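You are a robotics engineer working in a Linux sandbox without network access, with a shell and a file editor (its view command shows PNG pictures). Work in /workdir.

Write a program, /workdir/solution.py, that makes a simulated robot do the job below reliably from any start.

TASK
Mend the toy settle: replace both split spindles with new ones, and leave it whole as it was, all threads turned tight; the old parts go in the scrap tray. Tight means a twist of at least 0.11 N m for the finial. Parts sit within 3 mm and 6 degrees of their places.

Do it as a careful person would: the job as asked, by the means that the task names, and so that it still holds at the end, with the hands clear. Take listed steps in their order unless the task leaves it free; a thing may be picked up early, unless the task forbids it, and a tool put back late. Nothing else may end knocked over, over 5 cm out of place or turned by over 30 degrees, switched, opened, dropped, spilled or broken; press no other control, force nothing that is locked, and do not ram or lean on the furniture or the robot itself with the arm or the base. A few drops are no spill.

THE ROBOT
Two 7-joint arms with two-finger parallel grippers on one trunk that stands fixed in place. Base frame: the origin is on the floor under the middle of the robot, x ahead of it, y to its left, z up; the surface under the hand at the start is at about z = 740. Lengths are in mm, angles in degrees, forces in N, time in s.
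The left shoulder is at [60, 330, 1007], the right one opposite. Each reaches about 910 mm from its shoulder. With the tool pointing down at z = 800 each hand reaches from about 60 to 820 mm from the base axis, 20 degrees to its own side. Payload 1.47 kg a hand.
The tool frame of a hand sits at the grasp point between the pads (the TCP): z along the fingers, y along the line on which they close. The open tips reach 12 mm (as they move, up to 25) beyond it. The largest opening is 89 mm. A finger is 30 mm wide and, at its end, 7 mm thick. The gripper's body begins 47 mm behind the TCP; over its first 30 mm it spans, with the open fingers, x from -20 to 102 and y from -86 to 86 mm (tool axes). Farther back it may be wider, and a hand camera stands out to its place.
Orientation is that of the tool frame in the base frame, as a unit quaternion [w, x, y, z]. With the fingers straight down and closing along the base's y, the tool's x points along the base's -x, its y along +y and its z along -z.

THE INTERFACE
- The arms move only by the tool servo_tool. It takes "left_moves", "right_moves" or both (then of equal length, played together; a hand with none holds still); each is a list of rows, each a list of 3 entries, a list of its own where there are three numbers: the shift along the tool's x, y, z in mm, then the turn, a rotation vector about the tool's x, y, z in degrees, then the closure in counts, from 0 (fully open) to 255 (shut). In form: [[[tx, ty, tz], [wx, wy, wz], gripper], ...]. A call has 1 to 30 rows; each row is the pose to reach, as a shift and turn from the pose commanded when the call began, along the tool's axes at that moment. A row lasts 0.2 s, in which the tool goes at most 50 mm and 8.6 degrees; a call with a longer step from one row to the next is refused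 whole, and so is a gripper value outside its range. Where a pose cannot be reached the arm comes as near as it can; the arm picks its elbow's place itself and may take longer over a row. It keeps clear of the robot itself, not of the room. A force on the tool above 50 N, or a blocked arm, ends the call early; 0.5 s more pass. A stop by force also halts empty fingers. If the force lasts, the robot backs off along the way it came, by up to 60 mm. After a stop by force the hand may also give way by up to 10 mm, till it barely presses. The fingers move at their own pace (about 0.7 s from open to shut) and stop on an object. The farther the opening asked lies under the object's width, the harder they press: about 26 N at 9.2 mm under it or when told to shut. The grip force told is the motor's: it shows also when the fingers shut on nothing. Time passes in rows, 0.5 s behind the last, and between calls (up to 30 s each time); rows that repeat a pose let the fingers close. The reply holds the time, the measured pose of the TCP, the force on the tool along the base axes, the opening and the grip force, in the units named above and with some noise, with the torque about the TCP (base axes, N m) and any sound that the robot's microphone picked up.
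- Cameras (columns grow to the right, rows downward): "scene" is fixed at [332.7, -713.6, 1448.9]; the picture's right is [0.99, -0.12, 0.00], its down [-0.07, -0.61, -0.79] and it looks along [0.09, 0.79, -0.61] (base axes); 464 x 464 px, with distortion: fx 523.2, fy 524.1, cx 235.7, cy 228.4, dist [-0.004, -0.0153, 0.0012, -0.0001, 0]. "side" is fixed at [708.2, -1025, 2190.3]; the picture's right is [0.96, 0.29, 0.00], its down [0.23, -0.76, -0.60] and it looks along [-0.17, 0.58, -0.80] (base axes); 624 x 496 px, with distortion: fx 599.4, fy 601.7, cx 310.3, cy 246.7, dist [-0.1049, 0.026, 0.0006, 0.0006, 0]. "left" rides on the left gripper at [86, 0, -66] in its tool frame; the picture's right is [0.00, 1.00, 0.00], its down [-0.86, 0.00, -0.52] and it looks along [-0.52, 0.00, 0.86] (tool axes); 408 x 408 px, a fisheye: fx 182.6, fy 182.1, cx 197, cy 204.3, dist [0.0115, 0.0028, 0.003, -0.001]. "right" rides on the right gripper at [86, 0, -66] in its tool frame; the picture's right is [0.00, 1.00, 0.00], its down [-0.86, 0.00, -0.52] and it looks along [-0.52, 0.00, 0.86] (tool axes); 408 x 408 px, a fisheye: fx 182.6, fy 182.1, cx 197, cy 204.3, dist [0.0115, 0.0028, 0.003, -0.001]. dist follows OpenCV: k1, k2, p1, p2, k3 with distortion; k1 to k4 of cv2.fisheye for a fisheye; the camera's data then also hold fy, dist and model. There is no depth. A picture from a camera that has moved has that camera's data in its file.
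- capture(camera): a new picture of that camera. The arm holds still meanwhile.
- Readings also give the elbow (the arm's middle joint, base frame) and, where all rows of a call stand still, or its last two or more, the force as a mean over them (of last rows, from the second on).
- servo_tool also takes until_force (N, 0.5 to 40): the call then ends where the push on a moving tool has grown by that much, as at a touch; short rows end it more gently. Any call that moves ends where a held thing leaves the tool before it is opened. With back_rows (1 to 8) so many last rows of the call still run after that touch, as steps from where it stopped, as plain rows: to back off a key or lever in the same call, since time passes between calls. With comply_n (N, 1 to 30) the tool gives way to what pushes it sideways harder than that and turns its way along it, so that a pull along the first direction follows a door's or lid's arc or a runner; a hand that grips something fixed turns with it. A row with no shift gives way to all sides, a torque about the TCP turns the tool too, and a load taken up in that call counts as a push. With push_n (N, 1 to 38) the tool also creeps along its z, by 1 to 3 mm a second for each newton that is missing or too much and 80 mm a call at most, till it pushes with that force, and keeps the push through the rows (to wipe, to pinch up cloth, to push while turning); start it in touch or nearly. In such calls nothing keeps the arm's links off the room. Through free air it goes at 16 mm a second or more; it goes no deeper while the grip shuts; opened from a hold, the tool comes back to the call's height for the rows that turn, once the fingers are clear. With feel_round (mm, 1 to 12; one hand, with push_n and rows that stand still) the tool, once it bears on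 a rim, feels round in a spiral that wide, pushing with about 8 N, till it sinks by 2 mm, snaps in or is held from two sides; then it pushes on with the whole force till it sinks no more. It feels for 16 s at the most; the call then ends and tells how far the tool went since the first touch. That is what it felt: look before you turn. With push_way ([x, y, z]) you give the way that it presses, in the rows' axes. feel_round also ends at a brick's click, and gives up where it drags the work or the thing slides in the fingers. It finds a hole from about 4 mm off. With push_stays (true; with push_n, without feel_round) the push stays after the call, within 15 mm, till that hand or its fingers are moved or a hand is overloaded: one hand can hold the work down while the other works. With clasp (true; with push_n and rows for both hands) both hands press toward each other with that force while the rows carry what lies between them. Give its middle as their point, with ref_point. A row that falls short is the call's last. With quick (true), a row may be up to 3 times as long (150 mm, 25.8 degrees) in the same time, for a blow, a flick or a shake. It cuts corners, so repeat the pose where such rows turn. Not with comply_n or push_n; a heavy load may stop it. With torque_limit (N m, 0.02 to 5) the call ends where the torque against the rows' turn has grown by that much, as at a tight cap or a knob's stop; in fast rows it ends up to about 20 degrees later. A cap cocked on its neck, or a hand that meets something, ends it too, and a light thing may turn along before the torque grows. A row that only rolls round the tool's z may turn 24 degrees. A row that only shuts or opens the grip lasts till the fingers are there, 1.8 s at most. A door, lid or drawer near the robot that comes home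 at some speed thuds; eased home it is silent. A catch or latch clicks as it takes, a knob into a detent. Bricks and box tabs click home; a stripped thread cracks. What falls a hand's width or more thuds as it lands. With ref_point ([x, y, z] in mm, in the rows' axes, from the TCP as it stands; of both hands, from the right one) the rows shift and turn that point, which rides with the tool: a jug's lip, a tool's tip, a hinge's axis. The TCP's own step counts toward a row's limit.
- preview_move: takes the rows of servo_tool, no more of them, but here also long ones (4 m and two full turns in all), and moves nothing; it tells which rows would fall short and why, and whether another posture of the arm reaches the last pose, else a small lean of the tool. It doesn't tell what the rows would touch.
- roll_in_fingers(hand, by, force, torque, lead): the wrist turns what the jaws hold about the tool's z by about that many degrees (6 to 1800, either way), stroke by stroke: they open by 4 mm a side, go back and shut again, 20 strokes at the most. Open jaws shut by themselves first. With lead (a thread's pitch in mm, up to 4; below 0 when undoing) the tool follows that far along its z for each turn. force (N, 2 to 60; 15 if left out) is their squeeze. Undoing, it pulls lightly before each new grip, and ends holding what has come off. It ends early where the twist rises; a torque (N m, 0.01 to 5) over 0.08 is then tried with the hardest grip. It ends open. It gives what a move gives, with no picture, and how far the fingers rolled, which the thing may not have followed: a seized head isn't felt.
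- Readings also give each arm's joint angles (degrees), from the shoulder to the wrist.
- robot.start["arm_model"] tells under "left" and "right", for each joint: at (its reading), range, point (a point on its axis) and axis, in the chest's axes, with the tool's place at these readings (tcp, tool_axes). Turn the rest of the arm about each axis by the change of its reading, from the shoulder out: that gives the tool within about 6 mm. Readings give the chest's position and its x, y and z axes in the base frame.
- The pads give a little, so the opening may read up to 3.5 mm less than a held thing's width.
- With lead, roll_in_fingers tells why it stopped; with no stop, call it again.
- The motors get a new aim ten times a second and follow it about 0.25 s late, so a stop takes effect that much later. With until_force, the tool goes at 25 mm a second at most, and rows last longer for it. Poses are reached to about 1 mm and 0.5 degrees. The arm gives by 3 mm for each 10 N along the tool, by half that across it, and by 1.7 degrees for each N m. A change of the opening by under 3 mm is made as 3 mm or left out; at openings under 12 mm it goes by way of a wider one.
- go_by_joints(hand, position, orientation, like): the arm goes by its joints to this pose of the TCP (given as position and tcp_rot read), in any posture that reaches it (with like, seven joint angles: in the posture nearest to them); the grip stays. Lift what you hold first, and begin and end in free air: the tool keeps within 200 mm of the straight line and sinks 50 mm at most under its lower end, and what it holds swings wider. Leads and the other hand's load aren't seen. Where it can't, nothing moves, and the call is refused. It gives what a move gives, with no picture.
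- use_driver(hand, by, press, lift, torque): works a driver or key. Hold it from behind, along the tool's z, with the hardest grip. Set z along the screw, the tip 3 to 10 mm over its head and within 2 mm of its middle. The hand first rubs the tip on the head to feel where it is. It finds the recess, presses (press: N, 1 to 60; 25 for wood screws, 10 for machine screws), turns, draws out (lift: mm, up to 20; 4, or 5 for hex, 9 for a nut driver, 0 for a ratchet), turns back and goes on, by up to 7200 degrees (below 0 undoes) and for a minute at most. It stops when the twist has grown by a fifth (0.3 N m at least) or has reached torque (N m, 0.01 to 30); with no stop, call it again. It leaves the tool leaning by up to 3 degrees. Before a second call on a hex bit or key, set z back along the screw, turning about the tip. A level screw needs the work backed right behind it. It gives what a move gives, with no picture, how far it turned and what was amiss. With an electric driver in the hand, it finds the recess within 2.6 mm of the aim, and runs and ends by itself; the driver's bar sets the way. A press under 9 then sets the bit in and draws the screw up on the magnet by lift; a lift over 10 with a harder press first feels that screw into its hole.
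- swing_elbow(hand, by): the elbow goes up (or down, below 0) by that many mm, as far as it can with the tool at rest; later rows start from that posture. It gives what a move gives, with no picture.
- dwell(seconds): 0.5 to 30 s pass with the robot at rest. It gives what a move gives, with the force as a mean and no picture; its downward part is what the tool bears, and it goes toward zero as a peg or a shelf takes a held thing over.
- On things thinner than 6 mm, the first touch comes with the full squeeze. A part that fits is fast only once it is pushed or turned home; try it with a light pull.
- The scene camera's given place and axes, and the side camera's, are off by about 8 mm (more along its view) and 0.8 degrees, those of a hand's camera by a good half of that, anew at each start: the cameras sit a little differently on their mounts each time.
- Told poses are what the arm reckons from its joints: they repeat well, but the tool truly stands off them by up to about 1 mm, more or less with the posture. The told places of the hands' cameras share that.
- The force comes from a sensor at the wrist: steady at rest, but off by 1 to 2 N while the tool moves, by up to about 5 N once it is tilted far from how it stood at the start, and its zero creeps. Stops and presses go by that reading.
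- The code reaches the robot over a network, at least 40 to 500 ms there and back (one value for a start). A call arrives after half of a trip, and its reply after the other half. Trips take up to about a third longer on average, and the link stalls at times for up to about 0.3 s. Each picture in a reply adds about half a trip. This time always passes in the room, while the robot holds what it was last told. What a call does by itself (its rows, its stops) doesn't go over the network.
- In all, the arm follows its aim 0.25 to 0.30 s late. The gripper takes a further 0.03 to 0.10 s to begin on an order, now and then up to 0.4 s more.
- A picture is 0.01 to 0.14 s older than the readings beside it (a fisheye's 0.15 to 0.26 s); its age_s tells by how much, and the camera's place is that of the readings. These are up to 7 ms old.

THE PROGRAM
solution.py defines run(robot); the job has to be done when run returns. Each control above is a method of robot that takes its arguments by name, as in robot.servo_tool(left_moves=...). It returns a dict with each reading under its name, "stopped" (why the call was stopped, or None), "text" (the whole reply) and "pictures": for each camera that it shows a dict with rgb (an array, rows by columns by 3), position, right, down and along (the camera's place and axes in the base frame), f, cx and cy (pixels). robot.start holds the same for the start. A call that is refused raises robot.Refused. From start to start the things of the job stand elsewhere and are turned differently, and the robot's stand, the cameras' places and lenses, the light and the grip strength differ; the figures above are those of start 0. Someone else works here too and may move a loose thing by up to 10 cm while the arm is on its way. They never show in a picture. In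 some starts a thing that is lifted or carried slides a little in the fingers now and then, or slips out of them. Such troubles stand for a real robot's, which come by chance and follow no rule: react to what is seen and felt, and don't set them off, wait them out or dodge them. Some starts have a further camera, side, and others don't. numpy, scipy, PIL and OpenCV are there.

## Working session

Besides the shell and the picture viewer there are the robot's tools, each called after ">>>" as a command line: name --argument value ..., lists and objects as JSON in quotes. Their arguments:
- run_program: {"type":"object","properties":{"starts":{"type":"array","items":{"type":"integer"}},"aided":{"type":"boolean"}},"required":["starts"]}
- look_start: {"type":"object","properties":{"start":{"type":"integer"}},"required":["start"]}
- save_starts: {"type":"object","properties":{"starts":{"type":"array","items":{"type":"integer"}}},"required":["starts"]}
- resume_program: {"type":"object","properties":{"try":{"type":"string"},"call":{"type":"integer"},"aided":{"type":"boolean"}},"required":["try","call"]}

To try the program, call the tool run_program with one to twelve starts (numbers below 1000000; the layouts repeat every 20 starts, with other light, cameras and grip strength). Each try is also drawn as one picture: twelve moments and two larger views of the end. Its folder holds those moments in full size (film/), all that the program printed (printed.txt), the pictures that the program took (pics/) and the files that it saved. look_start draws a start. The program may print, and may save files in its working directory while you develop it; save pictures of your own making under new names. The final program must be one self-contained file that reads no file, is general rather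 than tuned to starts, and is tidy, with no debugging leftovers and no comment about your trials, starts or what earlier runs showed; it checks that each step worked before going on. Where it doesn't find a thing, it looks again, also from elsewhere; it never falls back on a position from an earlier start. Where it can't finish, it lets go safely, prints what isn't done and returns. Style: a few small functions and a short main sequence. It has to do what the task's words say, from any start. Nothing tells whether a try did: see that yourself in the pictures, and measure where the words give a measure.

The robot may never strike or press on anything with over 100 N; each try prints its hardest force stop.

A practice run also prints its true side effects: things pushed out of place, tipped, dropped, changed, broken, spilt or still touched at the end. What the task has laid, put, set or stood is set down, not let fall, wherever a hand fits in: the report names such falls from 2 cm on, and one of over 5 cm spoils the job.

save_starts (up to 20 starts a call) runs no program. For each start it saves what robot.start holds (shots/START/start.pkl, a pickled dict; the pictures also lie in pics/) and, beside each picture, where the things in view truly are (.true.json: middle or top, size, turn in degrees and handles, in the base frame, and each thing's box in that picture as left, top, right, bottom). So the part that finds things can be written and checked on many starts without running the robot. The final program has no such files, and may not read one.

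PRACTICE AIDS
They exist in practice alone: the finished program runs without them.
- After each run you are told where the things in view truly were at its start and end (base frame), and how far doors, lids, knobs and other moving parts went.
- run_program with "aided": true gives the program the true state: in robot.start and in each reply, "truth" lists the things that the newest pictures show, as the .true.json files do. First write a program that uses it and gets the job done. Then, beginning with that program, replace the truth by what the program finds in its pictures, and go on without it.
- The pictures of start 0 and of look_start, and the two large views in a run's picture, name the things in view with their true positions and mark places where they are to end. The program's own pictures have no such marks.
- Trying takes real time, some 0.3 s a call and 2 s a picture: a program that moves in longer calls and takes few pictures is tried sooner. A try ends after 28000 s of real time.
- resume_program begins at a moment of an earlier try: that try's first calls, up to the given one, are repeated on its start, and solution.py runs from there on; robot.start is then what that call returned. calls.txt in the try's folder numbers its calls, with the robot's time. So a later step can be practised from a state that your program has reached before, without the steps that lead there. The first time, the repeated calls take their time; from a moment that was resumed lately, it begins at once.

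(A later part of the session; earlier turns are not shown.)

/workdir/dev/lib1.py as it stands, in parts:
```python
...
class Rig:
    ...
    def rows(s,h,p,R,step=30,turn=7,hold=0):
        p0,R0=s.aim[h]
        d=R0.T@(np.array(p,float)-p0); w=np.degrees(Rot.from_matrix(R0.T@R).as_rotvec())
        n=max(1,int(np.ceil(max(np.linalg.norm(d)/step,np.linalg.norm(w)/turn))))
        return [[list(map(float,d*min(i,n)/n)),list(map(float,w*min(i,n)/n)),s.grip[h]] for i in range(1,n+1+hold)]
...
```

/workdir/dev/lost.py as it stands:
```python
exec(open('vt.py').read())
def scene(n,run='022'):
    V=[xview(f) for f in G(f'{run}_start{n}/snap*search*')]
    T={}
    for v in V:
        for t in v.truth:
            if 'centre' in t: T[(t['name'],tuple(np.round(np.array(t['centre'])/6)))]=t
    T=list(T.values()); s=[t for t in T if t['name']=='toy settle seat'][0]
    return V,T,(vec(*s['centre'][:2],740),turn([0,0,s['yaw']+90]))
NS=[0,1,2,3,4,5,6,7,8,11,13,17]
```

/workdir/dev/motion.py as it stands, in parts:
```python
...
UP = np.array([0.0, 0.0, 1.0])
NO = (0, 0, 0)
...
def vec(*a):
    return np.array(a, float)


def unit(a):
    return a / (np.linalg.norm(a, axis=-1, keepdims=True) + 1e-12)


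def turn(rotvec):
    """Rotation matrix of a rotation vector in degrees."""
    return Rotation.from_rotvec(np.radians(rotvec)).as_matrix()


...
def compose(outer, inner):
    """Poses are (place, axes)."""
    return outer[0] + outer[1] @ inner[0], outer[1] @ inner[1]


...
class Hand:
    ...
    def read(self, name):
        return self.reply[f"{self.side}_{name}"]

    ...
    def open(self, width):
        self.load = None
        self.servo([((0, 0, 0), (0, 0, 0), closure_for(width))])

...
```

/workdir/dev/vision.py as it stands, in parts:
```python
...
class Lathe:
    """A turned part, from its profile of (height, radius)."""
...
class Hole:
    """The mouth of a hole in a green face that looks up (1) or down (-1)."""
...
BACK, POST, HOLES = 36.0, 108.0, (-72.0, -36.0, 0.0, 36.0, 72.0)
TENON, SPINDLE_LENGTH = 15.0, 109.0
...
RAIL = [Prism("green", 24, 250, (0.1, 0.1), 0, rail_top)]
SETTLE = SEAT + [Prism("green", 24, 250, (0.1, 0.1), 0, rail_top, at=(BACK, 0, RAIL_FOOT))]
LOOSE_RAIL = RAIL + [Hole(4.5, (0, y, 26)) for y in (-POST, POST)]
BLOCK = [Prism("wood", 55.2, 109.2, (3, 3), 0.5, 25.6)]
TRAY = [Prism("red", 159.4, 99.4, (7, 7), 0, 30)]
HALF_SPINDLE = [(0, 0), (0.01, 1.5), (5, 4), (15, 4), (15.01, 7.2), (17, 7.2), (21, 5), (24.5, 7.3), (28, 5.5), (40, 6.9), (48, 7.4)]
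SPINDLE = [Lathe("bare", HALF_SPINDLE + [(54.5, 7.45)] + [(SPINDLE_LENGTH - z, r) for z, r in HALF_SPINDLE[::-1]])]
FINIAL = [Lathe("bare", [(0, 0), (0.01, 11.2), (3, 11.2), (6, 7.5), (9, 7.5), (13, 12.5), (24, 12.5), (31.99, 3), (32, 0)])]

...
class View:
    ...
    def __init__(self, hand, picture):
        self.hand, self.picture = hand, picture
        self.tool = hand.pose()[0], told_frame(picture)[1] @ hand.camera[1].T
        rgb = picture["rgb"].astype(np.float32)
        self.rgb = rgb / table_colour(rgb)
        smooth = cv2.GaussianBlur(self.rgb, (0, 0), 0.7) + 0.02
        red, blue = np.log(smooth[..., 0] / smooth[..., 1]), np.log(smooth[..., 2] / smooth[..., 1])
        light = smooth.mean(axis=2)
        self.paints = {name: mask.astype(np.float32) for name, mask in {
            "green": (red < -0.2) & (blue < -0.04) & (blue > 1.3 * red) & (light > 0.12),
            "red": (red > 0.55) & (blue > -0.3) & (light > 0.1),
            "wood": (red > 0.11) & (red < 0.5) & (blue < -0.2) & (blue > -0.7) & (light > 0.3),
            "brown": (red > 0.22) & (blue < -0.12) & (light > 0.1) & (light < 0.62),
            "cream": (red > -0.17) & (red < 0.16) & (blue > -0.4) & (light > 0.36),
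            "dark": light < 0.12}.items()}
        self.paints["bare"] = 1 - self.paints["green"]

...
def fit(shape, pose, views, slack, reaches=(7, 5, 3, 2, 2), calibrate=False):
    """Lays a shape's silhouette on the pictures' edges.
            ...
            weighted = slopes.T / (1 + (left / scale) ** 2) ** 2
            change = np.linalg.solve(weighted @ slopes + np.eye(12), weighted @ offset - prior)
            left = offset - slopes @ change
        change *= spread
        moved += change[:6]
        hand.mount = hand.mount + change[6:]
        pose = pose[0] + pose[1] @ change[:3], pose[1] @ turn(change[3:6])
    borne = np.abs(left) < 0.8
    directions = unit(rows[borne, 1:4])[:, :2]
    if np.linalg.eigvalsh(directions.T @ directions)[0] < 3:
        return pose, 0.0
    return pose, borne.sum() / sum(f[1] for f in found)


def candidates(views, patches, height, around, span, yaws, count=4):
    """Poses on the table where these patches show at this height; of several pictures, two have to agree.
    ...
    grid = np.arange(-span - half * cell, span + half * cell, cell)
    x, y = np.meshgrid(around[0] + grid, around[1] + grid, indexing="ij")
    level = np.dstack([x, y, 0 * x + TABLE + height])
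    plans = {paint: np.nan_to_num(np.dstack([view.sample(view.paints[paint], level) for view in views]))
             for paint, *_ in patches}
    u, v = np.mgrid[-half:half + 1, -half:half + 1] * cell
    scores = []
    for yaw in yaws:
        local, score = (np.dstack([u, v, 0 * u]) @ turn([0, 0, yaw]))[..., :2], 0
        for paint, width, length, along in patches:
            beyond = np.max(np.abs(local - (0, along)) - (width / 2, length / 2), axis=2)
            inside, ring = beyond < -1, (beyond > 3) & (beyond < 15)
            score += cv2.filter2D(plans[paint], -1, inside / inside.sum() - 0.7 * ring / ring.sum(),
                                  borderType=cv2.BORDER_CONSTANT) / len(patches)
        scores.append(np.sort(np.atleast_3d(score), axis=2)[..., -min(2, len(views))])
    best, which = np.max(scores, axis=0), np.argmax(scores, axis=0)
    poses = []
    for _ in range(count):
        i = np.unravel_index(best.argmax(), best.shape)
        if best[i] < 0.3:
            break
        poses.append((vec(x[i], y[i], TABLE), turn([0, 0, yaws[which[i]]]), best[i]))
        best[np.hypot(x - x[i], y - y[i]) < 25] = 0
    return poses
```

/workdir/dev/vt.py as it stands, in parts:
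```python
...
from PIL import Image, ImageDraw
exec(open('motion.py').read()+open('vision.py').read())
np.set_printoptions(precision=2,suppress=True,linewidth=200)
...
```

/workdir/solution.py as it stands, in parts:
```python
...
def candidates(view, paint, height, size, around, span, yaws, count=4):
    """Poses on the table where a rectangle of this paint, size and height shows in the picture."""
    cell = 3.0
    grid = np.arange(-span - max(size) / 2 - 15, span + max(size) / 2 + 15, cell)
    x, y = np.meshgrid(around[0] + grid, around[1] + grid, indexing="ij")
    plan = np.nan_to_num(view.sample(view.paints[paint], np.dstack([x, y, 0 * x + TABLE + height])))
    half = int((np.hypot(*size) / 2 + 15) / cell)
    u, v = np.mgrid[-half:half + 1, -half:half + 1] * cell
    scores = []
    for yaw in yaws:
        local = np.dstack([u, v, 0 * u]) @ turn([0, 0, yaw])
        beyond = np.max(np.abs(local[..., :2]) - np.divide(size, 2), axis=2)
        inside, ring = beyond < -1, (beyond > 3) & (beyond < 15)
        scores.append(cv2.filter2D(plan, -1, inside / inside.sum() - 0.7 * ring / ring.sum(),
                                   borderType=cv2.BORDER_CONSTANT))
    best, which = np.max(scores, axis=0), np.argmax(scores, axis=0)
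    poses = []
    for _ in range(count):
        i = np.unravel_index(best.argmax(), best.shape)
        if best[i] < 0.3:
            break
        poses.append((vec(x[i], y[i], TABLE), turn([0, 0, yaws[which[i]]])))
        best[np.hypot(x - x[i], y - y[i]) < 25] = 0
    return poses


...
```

```bash
cd /workdir/dev; python3 - <<'E'
s=open('vision.py').read()
old=s[s.index('        self.paints = {name'):s.index('        self.paints["bare"]')]
new='''        broad = cv2.morphologyEx(light, cv2.MORPH_OPEN, cv2.getStructuringElement(cv2.MORPH_ELLIPSE, (27, 27)))
        self.paints = {name: mask.astype(np.float32) for name, mask in {
            "green": (red < -0.2) & (blue < -0.04) & (blue > 1.3 * red) & (light > 0.12),
            "red": (red > 0.55) & (blue > -0.3) & (light > 0.1),
            "wood": (red > 0.11) & (red < 0.5) & (blue < -0.2) & (blue > -0.7) & (light > 0.3),
            "tan": (red > 0.11) & (red < 0.45) & (blue < -0.12) & (light > 0.15),
            "brown": (red > 0.2) & (red < 0.45) & (blue < -0.12) & (light > 0.15) & (light < 0.62),
            "cream": (red > -0.1) & (red < 0.11) & (blue > -0.3) & (light > 0.45) & (light > 1.15 * broad)}.items()}
'''
s=s.replace(old,new)
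old=s[s.index('HALF_SPINDLE ='):s.index('FINIAL = [')]
new='''PEG = [(0, 0), (0.01, 1.5), (5, 4), (TENON, 4)]
TURNING = [(15.01, 7.2), (17, 7.2), (21, 5), (24.5, 7.3), (28, 5.5), (40, 6.9), (48, 7.4), (54.5, 7.45)]


def spindle_shape(paint):
    def mirrored(profile):
        return [(SPINDLE_LENGTH - z, r) for z, r in profile[::-1]]
    return [Lathe("tan", PEG), Lathe(paint, TURNING + mirrored(TURNING)[1:]), Lathe("tan", mirrored(PEG))]


'''
s=s.replace(old,new)
open('vision.py','w').write(s)
E
cat > m8.py <<'E'
exec(open('lost.py').read())
import sys
kind=sys.argv[1]
paint,name={'n':('cream','cream spindle'),'o':('brown','split spindle')}[kind]
shape=spindle_shape('tan' if kind=='o' else 'cream')
patches=[(paint,14,76,0),('tan',9,15,46),('tan',9,15,-46)]
rest=(vec(0,-54.5,7.4),turn([-90,0,0]))
for n in NS:
    V,T,S=scene(n); V=[V[i] for i in (0,2,3,5,7,9)]; t0=time.time()
    C=candidates(V,patches,7.4,S[0],270,np.arange(0,180,6),5)
    tr=[t for t in T if t['name']==name and t['tilt']>30]
    print(n,'true',[((vec(*t['centre'])-S[0]).astype(int).tolist(),int(t['yaw'])%180,t['tilt']) for t in tr],'%.1fs'%(time.time()-t0))
    for p,A,sc in C:
        pose,sh=fit(shape,compose((p,A),rest),V,(5,5,5,8,8,0),(4,3,2,2))
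        c=pose[0]+54.5*pose[1][:,2]; ax=pose[1][:,2]
        e=min([vec(*t['centre'])-c for t in tr],key=np.linalg.norm) if tr else vec(99,99,99)
        print('    ',(c-S[0]).round(0),'yaw %.0f slope %.0f score %.2f share %.2f'%((np.degrees(np.arctan2(ax[1],ax[0]))-90)%180,np.degrees(np.arcsin(ax[2])),sc,sh),'OK %s'%e.round(1) if np.linalg.norm(e)<8 else '')
E
export OMP_NUM_THREADS=1; python3 m8.py n > /tmp/n.txt & python3 m8.py o; wait; cat /tmp/n.txt
```

```text
0 true [([-56, -223, 8], 147, 90), ([-45, -174, 8], 129, 90)] 4.6s
     [ -56. -223.    8.] yaw 146 slope -0 score 0.73 share 0.70 OK [ 0.1 -0.1 -0.1]
     [ -38. -192.    8.] yaw 154 slope 0 score 0.72 share 0.29 
     [ -39. -169.    9.] yaw 128 slope 1 score 0.52 share 0.39 OK [-5.7 -4.7 -0.5]
     [97. 20.  7.] yaw 6 slope -0 score 0.49 share 0.15 
     [132. 315.   4.] yaw 100 slope 3 score 0.48 share 0.24 
1 true [([-10, -177, 8], 88, 90), ([103, -253, 13], 79, 90)] 4.3s
     [ -10. -177.    8.] yaw 88 slope 0 score 0.78 share 0.49 OK [ 0.  -0.2 -0.2]
     [ 103. -254.   12.] yaw 79 slope 1 score 0.57 share 0.27 OK [-0.1  1.3  1.1]
     [  20. -168.    6.] yaw 103 slope 2 score 0.50 share 0.11 
     [127. 258.  15.] yaw 4 slope -7 score 0.48 share 0.22 
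     [126. 220.  23.] yaw 10 slope 7 score 0.47 share 0.36 
2 true [([157, -53, 8], 59, 90), ([-9, -171, 8], 87, 90)] 4.3s
     [156. -53.   8.] yaw 59 slope 0 score 0.82 share 0.91 OK [ 0.8 -0.3  0.3]
     [ -10. -171.    7.] yaw 87 slope 0 score 0.74 share 0.49 OK [0.6 0.1 1.1]
     [131. -36.   7.] yaw 53 slope 2 score 0.65 share 0.40 
     [  43. -178.    8.] yaw 77 slope -1 score 0.55 share 0.15 
     [ 85. 138.   7.] yaw 7 slope -6 score 0.53 share 0.11 
3 true [([-161, -80, 8], 31, 90), ([-12, -190, 8], 88, 90)] 4.3s
     [ -12. -190.    7.] yaw 88 slope 1 score 0.82 share 0.54 OK [ 0.2 -0.4  1. ]
     [-161.  -79.    7.] yaw 31 slope -0 score 0.75 share 0.91 OK [ 0.3 -1.   1.1]
     [129. 313.  -1.] yaw 114 slope 1 score 0.50 share 0.13 
     [-153.  -93.    8.] yaw 32 slope -2 score 0.48 share 0.58 
     [149. 181.  16.] yaw 20 slope 8 score 0.48 share 0.15 
4 true [([37, -237, 20], 86, 72), ([-1, -192, 8], 90, 90)] 4.3s
     [  -1. -192.    6.] yaw 90 slope 1 score 0.85 share 0.53 OK [-0.2 -0.1  1.8]
     [  38. -238.   20.] yaw 86 slope -18 score 0.62 share 0.63 OK [-0.7  0.5  0.3]
     [97. 24.  9.] yaw 7 slope 2 score 0.55 share 0.15 
     [ 37. 152.   8.] yaw 25 slope -1 score 0.50 share 0.11 
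     [  20. -218.   21.] yaw 51 slope -2 score 0.50 share 0.12 
5 true [([116, 56, 8], 88, 90), ([189, -62, 8], 82, 90)] 4.5s
     [115.  56.   8.] yaw 88 slope 0 score 0.80 share 0.57 OK [ 0.7 -0.4 -0.1]
     [188. -61.   8.] yaw 82 slope 0 score 0.79 share 0.88 OK [ 0.8 -0.8 -0.2]
     [96. 32. 10.] yaw 123 slope 1 score 0.47 share 0.08 
     [102.  57.   8.] yaw 89 slope 4 score 0.47 share 0.31 
     [203. -63.   8.] yaw 82 slope -0 score 0.47 share 0.56 
6 true [([-14, -191, 8], 91, 90), ([100, -251, 13], 102, 90)] 4.4s
     [ -15. -190.    5.] yaw 91 slope 0 score 0.85 share 0.59 OK [ 1.1 -1.4  3.2]
     [ 100. -252.   10.] yaw 101 slope 1 score 0.85 share 0.59 OK [0.4 0.5 2.7]
     [ 74. 137.  18.] yaw 14 slope 7 score 0.54 share 0.11 
     [85. 45.  5.] yaw 179 slope 0 score 0.54 share 0.11 
     [  77. -258.    7.] yaw 106 slope -4 score 0.53 share 0.35 
7 true [([42, -58, 95], 80, 90), ([103, -72, 8], 92, 90)] 4.4s
     [103. -72.   8.] yaw 92 slope 1 score 0.77 share 0.65 OK [-0.4  0.1  0.4]
     [ 26. -65.   9.] yaw 77 slope 1 score 0.56 share 0.06 
     [86. 21.  8.] yaw 179 slope 0 score 0.54 share 0.13 
     [ 122. -113.    5.] yaw 156 slope -4 score 0.51 share 0.08 
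     [ 48. -46.  10.] yaw 52 slope 2 score 0.51 share 0.08 
8 true [([-6, -179, 8], 88, 90), ([103, -286, 28], 125, 113)] 4.5s
     [  -6. -179.    7.] yaw 88 slope 1 score 0.81 share 0.48 OK [-0.2 -0.2  1.3]
     [  97. -288.   31.] yaw 111 slope 17 score 0.53 share 0.50 OK [ 5.6  2.1 -3.3]
     [ 115. -281.   24.] yaw 115 slope 16 score 0.51 share 0.35 
     [103. 231.  20.] yaw 2 slope 6 score 0.49 share 0.26 
     [ 57. 235.   4.] yaw 179 slope -1 score 0.47 share 0.23 
11 true [([-2, 73, 8], 118, 90)] 4.4s
     [121. 107.   8.] yaw 30 slope 0 score 0.54 share 0.14 
     [42. 46.  7.] yaw 116 slope -7 score 0.53 share 0.06 
     [107. 197.  13.] yaw 167 slope 0 score 0.53 share 0.20 
     [85. 22.  6.] yaw 177 slope -1 score 0.52 share 0.14 
     [154. 314.   8.] yaw 91 slope -0 score 0.51 share 0.31 
13 true [([80, 55, 7], 30, 90), ([-13, -179, 8], 88, 90)] 4.1s
     [80. 55.  6.] yaw 30 slope -2 score 0.71 share 0.46 OK [-0.2 -0.3  1.1]
     [ -13. -179.    7.] yaw 88 slope 0 score 0.65 share 0.40 OK [-0.3  0.4  0.6]
     [144. 214.  23.] yaw 6 slope 4 score 0.61 share 0.32 
     [86. 81.  7.] yaw 4 slope -6 score 0.51 share 0.10 
     [  69. -198.    9.] yaw 66 slope -1 score 0.50 share 0.08 
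17 true [([46, -217, 8], 19, 90), ([-15, -295, 8], 90, 90)] 4.4s
     [ -17. -293.    9.] yaw 90 slope 0 score 0.88 share 0.69 OK [ 2.1 -1.9 -1.1]
     [  45. -216.    8.] yaw 18 slope -1 score 0.86 share 0.59 OK [ 1.2 -0.8 -0.5]
     [ 94. 108.   1.] yaw 7 slope -4 score 0.58 share 0.13 
     [102. 230.  20.] yaw 1 slope 6 score 0.58 share 0.24 
     [ -51. -302.    5.] yaw 105 slope -6 score 0.57 share 0.30 
0 true [([96, 20, 8], 7, 90), ([82, -115, 8], 175, 90)] 4.5s
     [97. 20.  7.] yaw 6 slope 0 score 0.79 share 0.47 OK [-1.1  0.2  0.8]
     [  82. -116.    9.] yaw 175 slope 1 score 0.65 share 0.29 OK [ 0.3  0.8 -0.6]
     [ -44. -192.    9.] yaw 150 slope 1 score 0.58 share 0.09 
     [ -66. -218.    8.] yaw 160 slope -0 score 0.57 share 0.16 
     [153. 305.  -4.] yaw 101 slope -8 score 0.54 share 0.15 
1 true [([70, -111, 8], 166, 90)] 4.4s
     [  70. -111.    7.] yaw 166 slope -0 score 0.66 share 0.35 OK [0.  0.3 0.8]
     [152. 272.   9.] yaw 169 slope -3 score 0.60 share 0.15 
     [167. 284.  13.] yaw 129 slope 8 score 0.58 share 0.14 
     [  36. -213.    6.] yaw 38 slope -3 score 0.54 share 0.09 
     [120. 290.   2.] yaw 117 slope -3 score 0.54 share 0.12 
2 true [([91, 43, 8], 2, 90)] 4.2s
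     [91. 43.  7.] yaw 1 slope -1 score 0.78 share 0.44 OK [-0.   0.4  0.9]
     [  42. -184.    0.] yaw 80 slope 3 score 0.57 share 0.11 
     [133. -34.   9.] yaw 57 slope -0 score 0.56 share 0.11 
     [156. -53.   8.] yaw 59 slope 1 score 0.55 share 0.22 
     [151. 268.   8.] yaw 164 slope 1 score 0.54 share 0.12 
3 true [([182, 93, 8], 21, 90), ([82, -54, 8], 177, 90)] 4.3s
     [ 82. -53.   7.] yaw 177 slope -1 score 0.64 share 0.44 OK [-0.4 -0.5  1.5]
     [128. 286.   7.] yaw 118 slope 5 score 0.56 share 0.10 
     [172. 276.  14.] yaw 141 slope 5 score 0.55 share 0.10 
     [ -12. -190.    6.] yaw 89 slope 0 score 0.55 share 0.17 
     [181.  94.  12.] yaw 21 slope -2 score 0.54 share 0.48 OK [ 0.6 -1.3 -3.7]
4 true [([38, 151, 8], 25, 90), ([97, 24, 8], 7, 90)] 4.3s
     [97. 24. 15.] yaw 8 slope 7 score 0.84 share 0.46 OK [-0.2  0.4 -7.3]
     [  -1. -215.    9.] yaw 62 slope -2 score 0.75 share 0.16 
     [ 37. 152.   8.] yaw 25 slope -1 score 0.69 share 0.34 OK [ 0.7 -0.5  0.3]
     [  22. -217.    9.] yaw 59 slope -2 score 0.67 share 0.16 
     [  49. -219.   19.] yaw 51 slope 1 score 0.62 share 0.13 
5 true [([-79, -48, 8], 17, 90), ([65, -40, 8], 8, 90)] 4.2s
     [ 64. -41.   5.] yaw 8 slope 0 score 0.61 share 0.32 OK [0.6 0.8 2.6]
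     [115.  56.   9.] yaw 88 slope 1 score 0.54 share 0.16 
     [112. 280.   7.] yaw 157 slope -5 score 0.52 share 0.07 
     [189. -61.   8.] yaw 82 slope 1 score 0.52 share 0.20 
     [171. 276.  16.] yaw 142 slope 9 score 0.50 share 0.11 
6 true [([85, 43, 8], 179, 90), ([81, -89, 8], 175, 90)] 4.3s
     [85. 45.  5.] yaw 179 slope 1 score 0.79 share 0.36 OK [-0.1 -1.7  3.1]
     [139. 272.   3.] yaw 169 slope -6 score 0.62 share 0.14 
     [ 81. -88.   7.] yaw 175 slope -1 score 0.59 share 0.32 OK [ 0.  -1.1  1.2]
     [  46. -221.   10.] yaw 42 slope -1 score 0.59 share 0.09 
     [  99. -251.   11.] yaw 101 slope 1 score 0.56 share 0.20 
7 true [([86, 21, 8], 179, 90), ([-40, 70, 8], 149, 90)] 4.4s
     [86. 21.  9.] yaw 179 slope 1 score 0.70 share 0.39 OK [-0.4 -0.1 -0.6]
     [ 115. -110.    9.] yaw 148 slope 0 score 0.59 share 0.09 
     [138. 273.  13.] yaw 144 slope 4 score 0.57 share 0.13 
     [ 52. -47.  10.] yaw 53 slope 2 score 0.56 share 0.05 
     [ 25. -66.  13.] yaw 78 slope 5 score 0.55 share 0.06 
8 true [([82, -25, 8], 175, 90)] 4.3s
     [ 82. -24.   4.] yaw 176 slope 1 score 0.70 share 0.32 OK [ 0.2 -0.6  4.1]
     [122. 272.  17.] yaw 164 slope 2 score 0.55 share 0.08 
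     [157. 307.  -3.] yaw 93 slope -0 score 0.54 share 0.18 
     [  -6. -179.    8.] yaw 88 slope 1 score 0.52 share 0.16 
     [ 95. 320.  12.] yaw 99 slope 2 score 0.48 share 0.00 
11 true [([119, 107, 8], 30, 90), ([84, 22, 8], 178, 90)] 4.3s
     [121. 107.   8.] yaw 30 slope 0 score 0.84 share 0.54 OK [-1.8 -0.3  0.4]
     [85. 22.  6.] yaw 177 slope -1 score 0.67 share 0.36 OK [-0.9 -0.2  2.2]
     [42. 50.  8.] yaw 115 slope -1 score 0.54 share 0.07 
     [42.  2. 10.] yaw 54 slope 1 score 0.52 share 0.08 
     [ 81. 192.   4.] yaw 21 slope -4 score 0.52 share 0.10 
13 true [([52, 96, 18], 78, 106)] 4.1s
     [  71. -198.    8.] yaw 66 slope -1 score 0.53 share 0.09 
     [178. 275.  13.] yaw 154 slope -1 score 0.52 share 0.11 
     [ 83. 134.  13.] yaw 156 slope 2 score 0.49 share 0.07 
     [ 92. 173.  26.] yaw 171 slope 9 score 0.47 share 0.12 
     [90. 62. 13.] yaw 16 slope 7 score 0.46 share 0.10 
17 true [([94, 107, 8], 7, 90), ([88, -105, 8], 179, 90)] 4.4s
     [ 94. 108.   9.] yaw 7 slope 2 score 0.87 share 0.46 OK [ 0.4 -0.7 -0.6]
     [ -48. -310.   11.] yaw 110 slope 1 score 0.70 share 0.12 
     [  88. -105.    8.] yaw 179 slope 2 score 0.63 share 0.30 OK [ 0.5  0.1 -0.2]
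     [  13. -273.    5.] yaw 113 slope -1 score 0.60 share 0.13 
     [  32. -248.    9.] yaw 168 slope -2 score 0.59 share 0.06 
```

```bash
cd /workdir/dev; python3 - <<'E'
s=open('vision.py').read()
s=s.replace('''    directions = unit(rows[borne, 1:4])[:, :2]
''','''    directions = (unit(rows[borne, 1:4]) @ pose[1].T)[:, :2]
''')
s=s.replace('''[..., :2], 0
        for paint''','''[..., :2], 1
        for paint''')
s=s.replace('''            score += cv2.filter2D(plans[paint], -1, inside / inside.sum() - 0.7 * ring / ring.sum(),
                                  borderType=cv2.BORDER_CONSTANT) / len(patches)
''','''            match = cv2.filter2D(plans[paint], -1, inside / inside.sum() - 0.7 * ring / ring.sum(),
                                 borderType=cv2.BORDER_CONSTANT)
            score *= np.maximum(match, 0) ** (1 / len(patches))
''')
s=s.replace(", turn([0, 0, yaws[which[i]]]), best[i]))",", turn([0, 0, yaws[which[i]]])))")
s=s.replace('''LOOSE_RAIL = RAIL + [Hole(4.5, (0, y, 26)) for y in (-POST, POST)]''','''LOOSE_RAIL = RAIL + [Hole(4.5, (0, y, 26)) for y in (-POST, POST)] + [Hole(4.5, (0, y, 0), -1) for y in (-POST, *HOLES, POST)]''')
s=s.replace('FINIAL = [Lathe("bare", [(0, 0), (0.01, 11.2), (3, 11.2), (6, 7.5), (9, 7.5), (13, 12.5), (24, 12.5), (31.99, 3), (32, 0)])]',
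'''KNOB = [(0, 0), (0.01, 11.2), (3, 11.2), (6, 7.5), (9, 7.5), (13, 12.5), (24, 12.5), (31.99, 3), (32, 0)]
FINIAL = [Lathe("bare", KNOB)]''')
s+='''

class Part:
    """A loose part of the settle: how it looks from above, and the poses in which it may come to rest."""

    def __init__(self, name, shape, middle, patches, height, rests):
        self.name, self.shape, self.middle, self.patches, self.height = name, shape, vec(*middle), patches, height
        self.rests = [(level * UP - turn(rotvec) @ self.middle, turn(rotvec)) for level, rotvec in rests]

    def sightings(self, views, around, levels=(0,)):
        """The poses in which the pictures show such a part, with the share that they bear out, the best first."""
        found = []
        for level in levels:
            for place, axes in candidates(views, self.patches, level + self.height, around, 290, np.arange(0, 180, 6)):
                fits = []
                for rest in self.rests:
                    for free in (0, 1):
                        slack = (np.abs(rest[1].T) @ [(6, 10 * free), (6, 10 * free), (8 * free, 10)]).T.ravel()
                        pose, share = fit(self.shape, compose((place + level * UP, axes), rest), views, slack, (4, 3, 2, 2))
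                        fits.append((pose, share * (1 - 0.2 * free)))
                found.append(max(fits, key=lambda result: result[1]))
        return sorted(found, key=lambda result: -result[1])


TENONS = [("tan", 9, 15, along) for along in (-46, 46)]
OLD_SPINDLE = Part("split spindle", spindle_shape("tan"), (0, 0, 54.5), [("brown", 14, 76, 0)] + TENONS, 7.4, [(7.4, (90, 0, 0))])
NEW_SPINDLE = Part("new spindle", spindle_shape("cream"), (0, 0, 54.5), [("cream", 14, 76, 0)] + TENONS, 7.4, [(7.4, (90, 0, 0))])
STRAY_RAIL = Part("rail", LOOSE_RAIL, (0, 0, 20), [("green", 30, 250, 0)], 20,
                  [(20, NO), (12, (0, 90, 0)), (12, (0, -90, 0)), (20, (0, 180, 0))])
STRAY_FINIAL = Part("finial", [Lathe("cream", KNOB)], (0, 0, 18), [("cream", 24, 24, 0)], 16,
                    [(18, NO)] + [(12.5, (90 * np.cos(a), 90 * np.sin(a), 0)) for a in np.arange(4) * np.pi / 2])
'''
open('vision.py','w').write(s)
E
cat > m8.py <<'E'
exec(open('lost.py').read())
import sys
for kind in sys.argv[1]:
  part,name={'n':(NEW_SPINDLE,'cream spindle'),'o':(OLD_SPINDLE,'split spindle'),'r':(STRAY_RAIL,'crest rail'),'f':(STRAY_FINIAL,'finial')}[kind]
  for n in NS:
    V,T,S=scene(n); V=[V[i] for i in (0,2,3,5,7,9)]; t0=time.time()
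    C=part.sightings(V,S[0],(0,88) if kind=='f' else (0,))
    tr=[t for t in T if t['name']==name and (t['tilt']>30 or kind in'rf')]
    print(kind,n,'true',[((vec(*t['centre'])-S[0]).astype(int).tolist(),int(t['yaw']),t['tilt']) for t in tr],'%.1fs'%(time.time()-t0))
    for pose,sh in C[:4]:
        c=pose[0]+pose[1]@(part.middle if kind!='f' else (0,0,16)); ax=pose[1][:,2]
        e=min([vec(*t['centre'])-c for t in tr],key=np.linalg.norm) if tr else vec(99,99,99)
        if np.linalg.norm(e)<8 or sh>0.17: print('    ',(c-S[0]).round(0),'tilt %.0f share %.2f'%(np.degrees(np.arccos(ax[2])),sh),'OK %s'%e.round(1) if np.linalg.norm(e)<8 else '')
E
export OMP_NUM_THREADS=1; python3 m8.py rn > /tmp/n.txt & python3 m8.py f; wait; cat /tmp/n.txt
```

```text
f 0 true [([12, 93, 104], 95, 0), ([-24, -91, 104], 119, 0)] 6.4s
     [-24. -91. 104.] tilt 0 share 0.55 OK [ 0.1 -0.4 -0. ]
     [263.  49.  92.] tilt 98 share 0.31 
     [216. 161.  13.] tilt 90 share 0.30 
     [-190.  132.   13.] tilt 90 share 0.21 
f 1 true [([-140, 106, 16], 62, 180), ([-33, -91, 104], 129, 0)] 6.3s
     [-33. -92. 104.] tilt 0 share 0.50 OK [-0.2  0.6 -0. ]
     [ 302. -112.   12.] tilt 90 share 0.38 
     [-313.  253.   12.] tilt 90 share 0.30 
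     [328. -28. 100.] tilt 90 share 0.22 
f 2 true [([-32, 91, 104], 101, 0), ([-89, -137, 15], 47, 144)] 6.5s
     [-32.  92. 104.] tilt 0 share 0.66 OK [ 0.4 -0.6 -0. ]
     [288. -26.  92.] tilt 102 share 0.33 
     [-197. -127.   13.] tilt 90 share 0.24 
     [-209. -176.   -4.] tilt 102 share 0.24 
f 3 true [([-67, 120, 13], -98, 90), ([-343, -147, 12], 108, 90)] 6.0s
     [287.  -0.  87.] tilt 94 share 0.34 
     [-195.  -28.   12.] tilt 90 share 0.30 
     [218.  60.  12.] tilt 90 share 0.21 
     [143.  98.  12.] tilt 90 share 0.17 
f 4 true [([-32, 92, 104], 109, 0), ([-32, -91, 104], 108, 0)] 6.6s
     [-32.  92. 104.] tilt 0 share 0.61 OK [-0.2 -0.2 -0. ]
     [-32. -91. 104.] tilt 0 share 0.59 OK [ 0.5 -0.1  0. ]
     [   3. -212.    4.] tilt 102 share 0.18 
f 5 true [([-32, 92, 104], 103, 0), ([-32, -93, 104], 131, 0)] 6.8s
     [-32.  92. 104.] tilt 0 share 0.58 OK [ 0.1 -0.2 -0. ]
     [-33. -93. 104.] tilt 0 share 0.49 OK [ 1.  -0.4 -0. ]
     [132. -22.  12.] tilt 90 share 0.21 
     [-73.  65.  12.] tilt 90 share 0.18 
f 6 true [([-30, 91, 104], 104, 0), ([16, -87, 104], 125, 0)] 6.6s
     [-31.  93. 104.] tilt 0 share 0.60 OK [ 0.6 -1.6 -0. ]
     [ 15. -86. 104.] tilt 0 share 0.53 OK [ 1.1 -0.7 -0. ]
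     [ 188. -297.   31.] tilt 71 share 0.24 
     [-200. -140.    6.] tilt 3 share 0.18 
f 7 true [([-32, 92, 104], 107, 0), ([-4, -97, 104], 124, 0)] 6.9s
     [-32.  91. 104.] tilt 0 share 0.59 OK [ 0.4  1.1 -0. ]
     [ -3. -98. 104.] tilt 0 share 0.52 OK [-0.5  0.6 -0. ]
     [236.  88.  13.] tilt 90 share 0.43 
     [313. -63. 101.] tilt 90 share 0.27 
f 8 true [([340, 449, -727], 46, 90), ([-32, -91, 104], 124, 0)] 6.5s
     [-32. -91. 104.] tilt 0 share 0.55 OK [ 0.4  0.3 -0. ]
     [225.  67.  24.] tilt 10 share 0.31 
     [ 216. -115.   13.] tilt 90 share 0.26 
f 11 true [([-11, 101, 104], 120, 0), ([-40, -91, 104], 122, 0)] 6.8s
     [-302.  215.   13.] tilt 90 share 0.38 
     [-40. -91. 104.] tilt 0 share 0.33 OK [-0.3  0.3 -0. ]
     [-314.  156.   13.] tilt 90 share 0.30 
     [-10. 100. 104.] tilt nan share 0.28 OK [-1.   0.7 -0. ]
f 13 true [([-37, 92, 104], 122, 0), ([-43, -92, 104], 121, 0)] 6.7s
     [-36.  92. 104.] tilt 0 share 0.47 OK [-0.7 -0.3 -0. ]
     [-317.  153.   13.] tilt 90 share 0.33 
     [-43. -92. 104.] tilt 0 share 0.28 OK [ 0.5  0.4 -0. ]
f 17 true [([-33, 91, 104], 101, 0), ([-33, -92, 104], 132, 0)] 7.2s
     [-33.  91. 104.] tilt 0 share 0.52 OK [ 0.2 -0.1 -0. ]
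     [-33. -91. 104.] tilt 0 share 0.28 OK [-0.1 -1.1 -0. ]
     [269.  36. 101.] tilt 90 share 0.28 
     [ -17. -320.   13.] tilt 90 share 0.25 
r 0 true [([-184, -9, 20], -89, 0)] 5.1s
     [-184.   -8.   20.] tilt 0 share 0.67 OK [-0.4 -1.3 -0. ]
     [-184.   -7.   20.] tilt 0 share 0.62 OK [-0.3 -1.9 -0. ]
     [-184.   -9.   20.] tilt 0 share 0.56 OK [-0.3  0.3 -0. ]
     [-184.    2.   20.] tilt 0 share 0.48 
r 1 true [([-104, -40, 20], -93, 0)] 4.8s
     [-104.  -40.   20.] tilt 0 share 0.58 OK [-0.5  0.4  0. ]
     [-104.  -43.   20.] tilt 0 share 0.48 OK [-0.3  3.1  0. ]
     [-105.  -60.   20.] tilt 0 share 0.39 
     [-102.  -20.   20.] tilt 0 share 0.35 
r 2 true [([-148, -49, 20], -99, 0)] 4.9s
     [-149.  -49.   20.] tilt 0 share 0.74 OK [ 0.5 -0.3 -0. ]
     [-149.  -49.   20.] tilt nan share 0.74 OK [ 0.5 -0.4 -0. ]
     [-149.  -49.   20.] tilt 0 share 0.74 OK [ 0.5 -0.2 -0. ]
     [-152.  -70.   20.] tilt 0 share 0.44 
r 3 true [([-15, 5, 108], -75, 177)] 4.7s
     [302. -53.  41.] tilt 171 share 0.19 
r 4 true [([-105, -38, 20], -91, 0)] 4.5s
     [-106.  -38.   20.] tilt 0 share 0.62 OK [0.6 0.3 0. ]
     [-106.  -58.   20.] tilt nan share 0.39 
     [-106.  -59.   20.] tilt 0 share 0.38 
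     [-105.  -21.   20.] tilt 0 share 0.36 
r 5 true [([-115, -43, 20], -91, 0)] 5.0s
     [-116.  -43.   20.] tilt 0 share 0.58 OK [ 0.8  0.2 -0. ]
     [-116.  -47.   20.] tilt 0 share 0.48 OK [ 0.9  3.8 -0. ]
     [-116.  -38.   20.] tilt 0 share 0.46 OK [ 0.8 -5.3 -0. ]
     [-116.  -63.   20.] tilt 0 share 0.38 
r 6 true [([-141, -19, 12], -121, 90)] 5.1s
     [-142.  -18.   12.] tilt 90 share 0.74 OK [ 1.4 -1.4  0. ]
     [277. -90.  39.] tilt 171 share 0.19 
r 7 true [([-140, -68, 20], -89, 0)] 5.4s
     [-140.  -69.   20.] tilt 0 share 0.74 OK [-0.   1.2 -0. ]
     [-140.  -69.   20.] tilt 0 share 0.74 OK [-0.   1.3 -0. ]
     [-140.  -64.   20.] tilt nan share 0.57 OK [ 0.1 -3.9 -0. ]
     [-140.  -45.   20.] tilt 0 share 0.41 
r 8 true [([-309, -68, -682], 96, 90)] 4.8s
     [248.  11.  41.] tilt 172 share 0.19 
r 11 true [([6, -10, 110], -94, 126)] 4.8s
r 13 true [([1, -7, 100], -87, 90)] 5.0s
     [231.  10.  46.] tilt 11 share 0.19 
r 17 true [([-173, -2, -708], -121, 165)] 4.8s
n 0 true [([96, 20, 8], 7, 90), ([82, -115, 8], -5, 90)] 6.3s
     [97. 20.  7.] tilt 90 share 0.47 OK [-1.   0.2  0.6]
     [  82. -116.    7.] tilt 90 share 0.29 OK [0.1 0.7 0.6]
n 1 true [([70, -111, 8], -14, 90)] 6.3s
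     [  70. -111.    7.] tilt 90 share 0.35 OK [0.1 0.2 0.6]
n 2 true [([91, 43, 8], -178, 90)] 6.3s
     [91. 43.  7.] tilt 90 share 0.44 OK [-0.   0.4  0.6]
n 3 true [([182, 93, 8], 21, 90), ([82, -54, 8], -3, 90)] 6.2s
     [ 82. -53.   7.] tilt 90 share 0.44 OK [-0.3 -0.6  0.6]
n 4 true [([38, 151, 8], 25, 90), ([97, 24, 8], 7, 90)] 6.0s
     [97. 24.  7.] tilt 90 share 0.42 OK [-0.5  0.3  0.6]
     [ 37. 152.   7.] tilt 90 share 0.34 OK [ 0.7 -0.6  0.6]
n 5 true [([-79, -48, 8], -163, 90), ([65, -40, 8], -172, 90)] 6.6s
     [ 64. -41.   7.] tilt 90 share 0.32 OK [0.5 0.5 0.6]
n 6 true [([85, 43, 8], -1, 90), ([81, -89, 8], -5, 90)] 6.2s
     [85. 44.  7.] tilt 90 share 0.35 OK [-0.1 -1.4  0.6]
     [ 81. -88.   7.] tilt 90 share 0.31 OK [ 0.1 -1.   0.6]
n 7 true [([86, 21, 8], -1, 90), ([-40, 70, 8], 149, 90)] 6.1s
     [86. 21.  7.] tilt 90 share 0.39 OK [-0.5 -0.1  0.6]
n 8 true [([82, -25, 8], -5, 90)] 6.4s
     [ 82. -25.   7.] tilt 90 share 0.32 OK [ 0.3 -0.5  0.6]
n 11 true [([119, 107, 8], -150, 90), ([84, 22, 8], -2, 90)] 6.2s
     [121. 107.   7.] tilt 90 share 0.55 OK [-1.9 -0.3  0.6]
     [85. 22.  7.] tilt 90 share 0.36 OK [-0.9 -0.3  0.6]
n 13 true [([52, 96, 18], -102, 106)] 5.7s
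n 17 true [([94, 107, 8], 7, 90), ([88, -105, 8], -1, 90)] 6.0s
     [ 94. 107.   7.] tilt 90 share 0.46 OK [ 0.3 -0.2  0.6]
     [  88. -105.    7.] tilt 90 share 0.30 OK [ 0.4 -0.2  0.6]/workdir/dev/m8.py:13: RuntimeWarning: invalid value encountered in arccos
  if np.linalg.norm(e)<8 or sh>0.17: print('    ',(c-S[0]).round(0),'tilt %.0f share %.2f'%(np.degrees(np.arccos(ax[2])),sh),'OK %s'%e.round(1) if np.linalg.norm(e)<8 else '')
/workdir/dev/m8.py:13: RuntimeWarning: invalid value encountered in arccos
  if np.linalg.norm(e)<8 or sh>0.17: print('    ',(c-S[0]).round(0),'tilt %.0f share %.2f'%(np.degrees(np.arccos(ax[2])),sh),'OK %s'%e.round(1) if np.linalg.norm(e)<8 else '')
```

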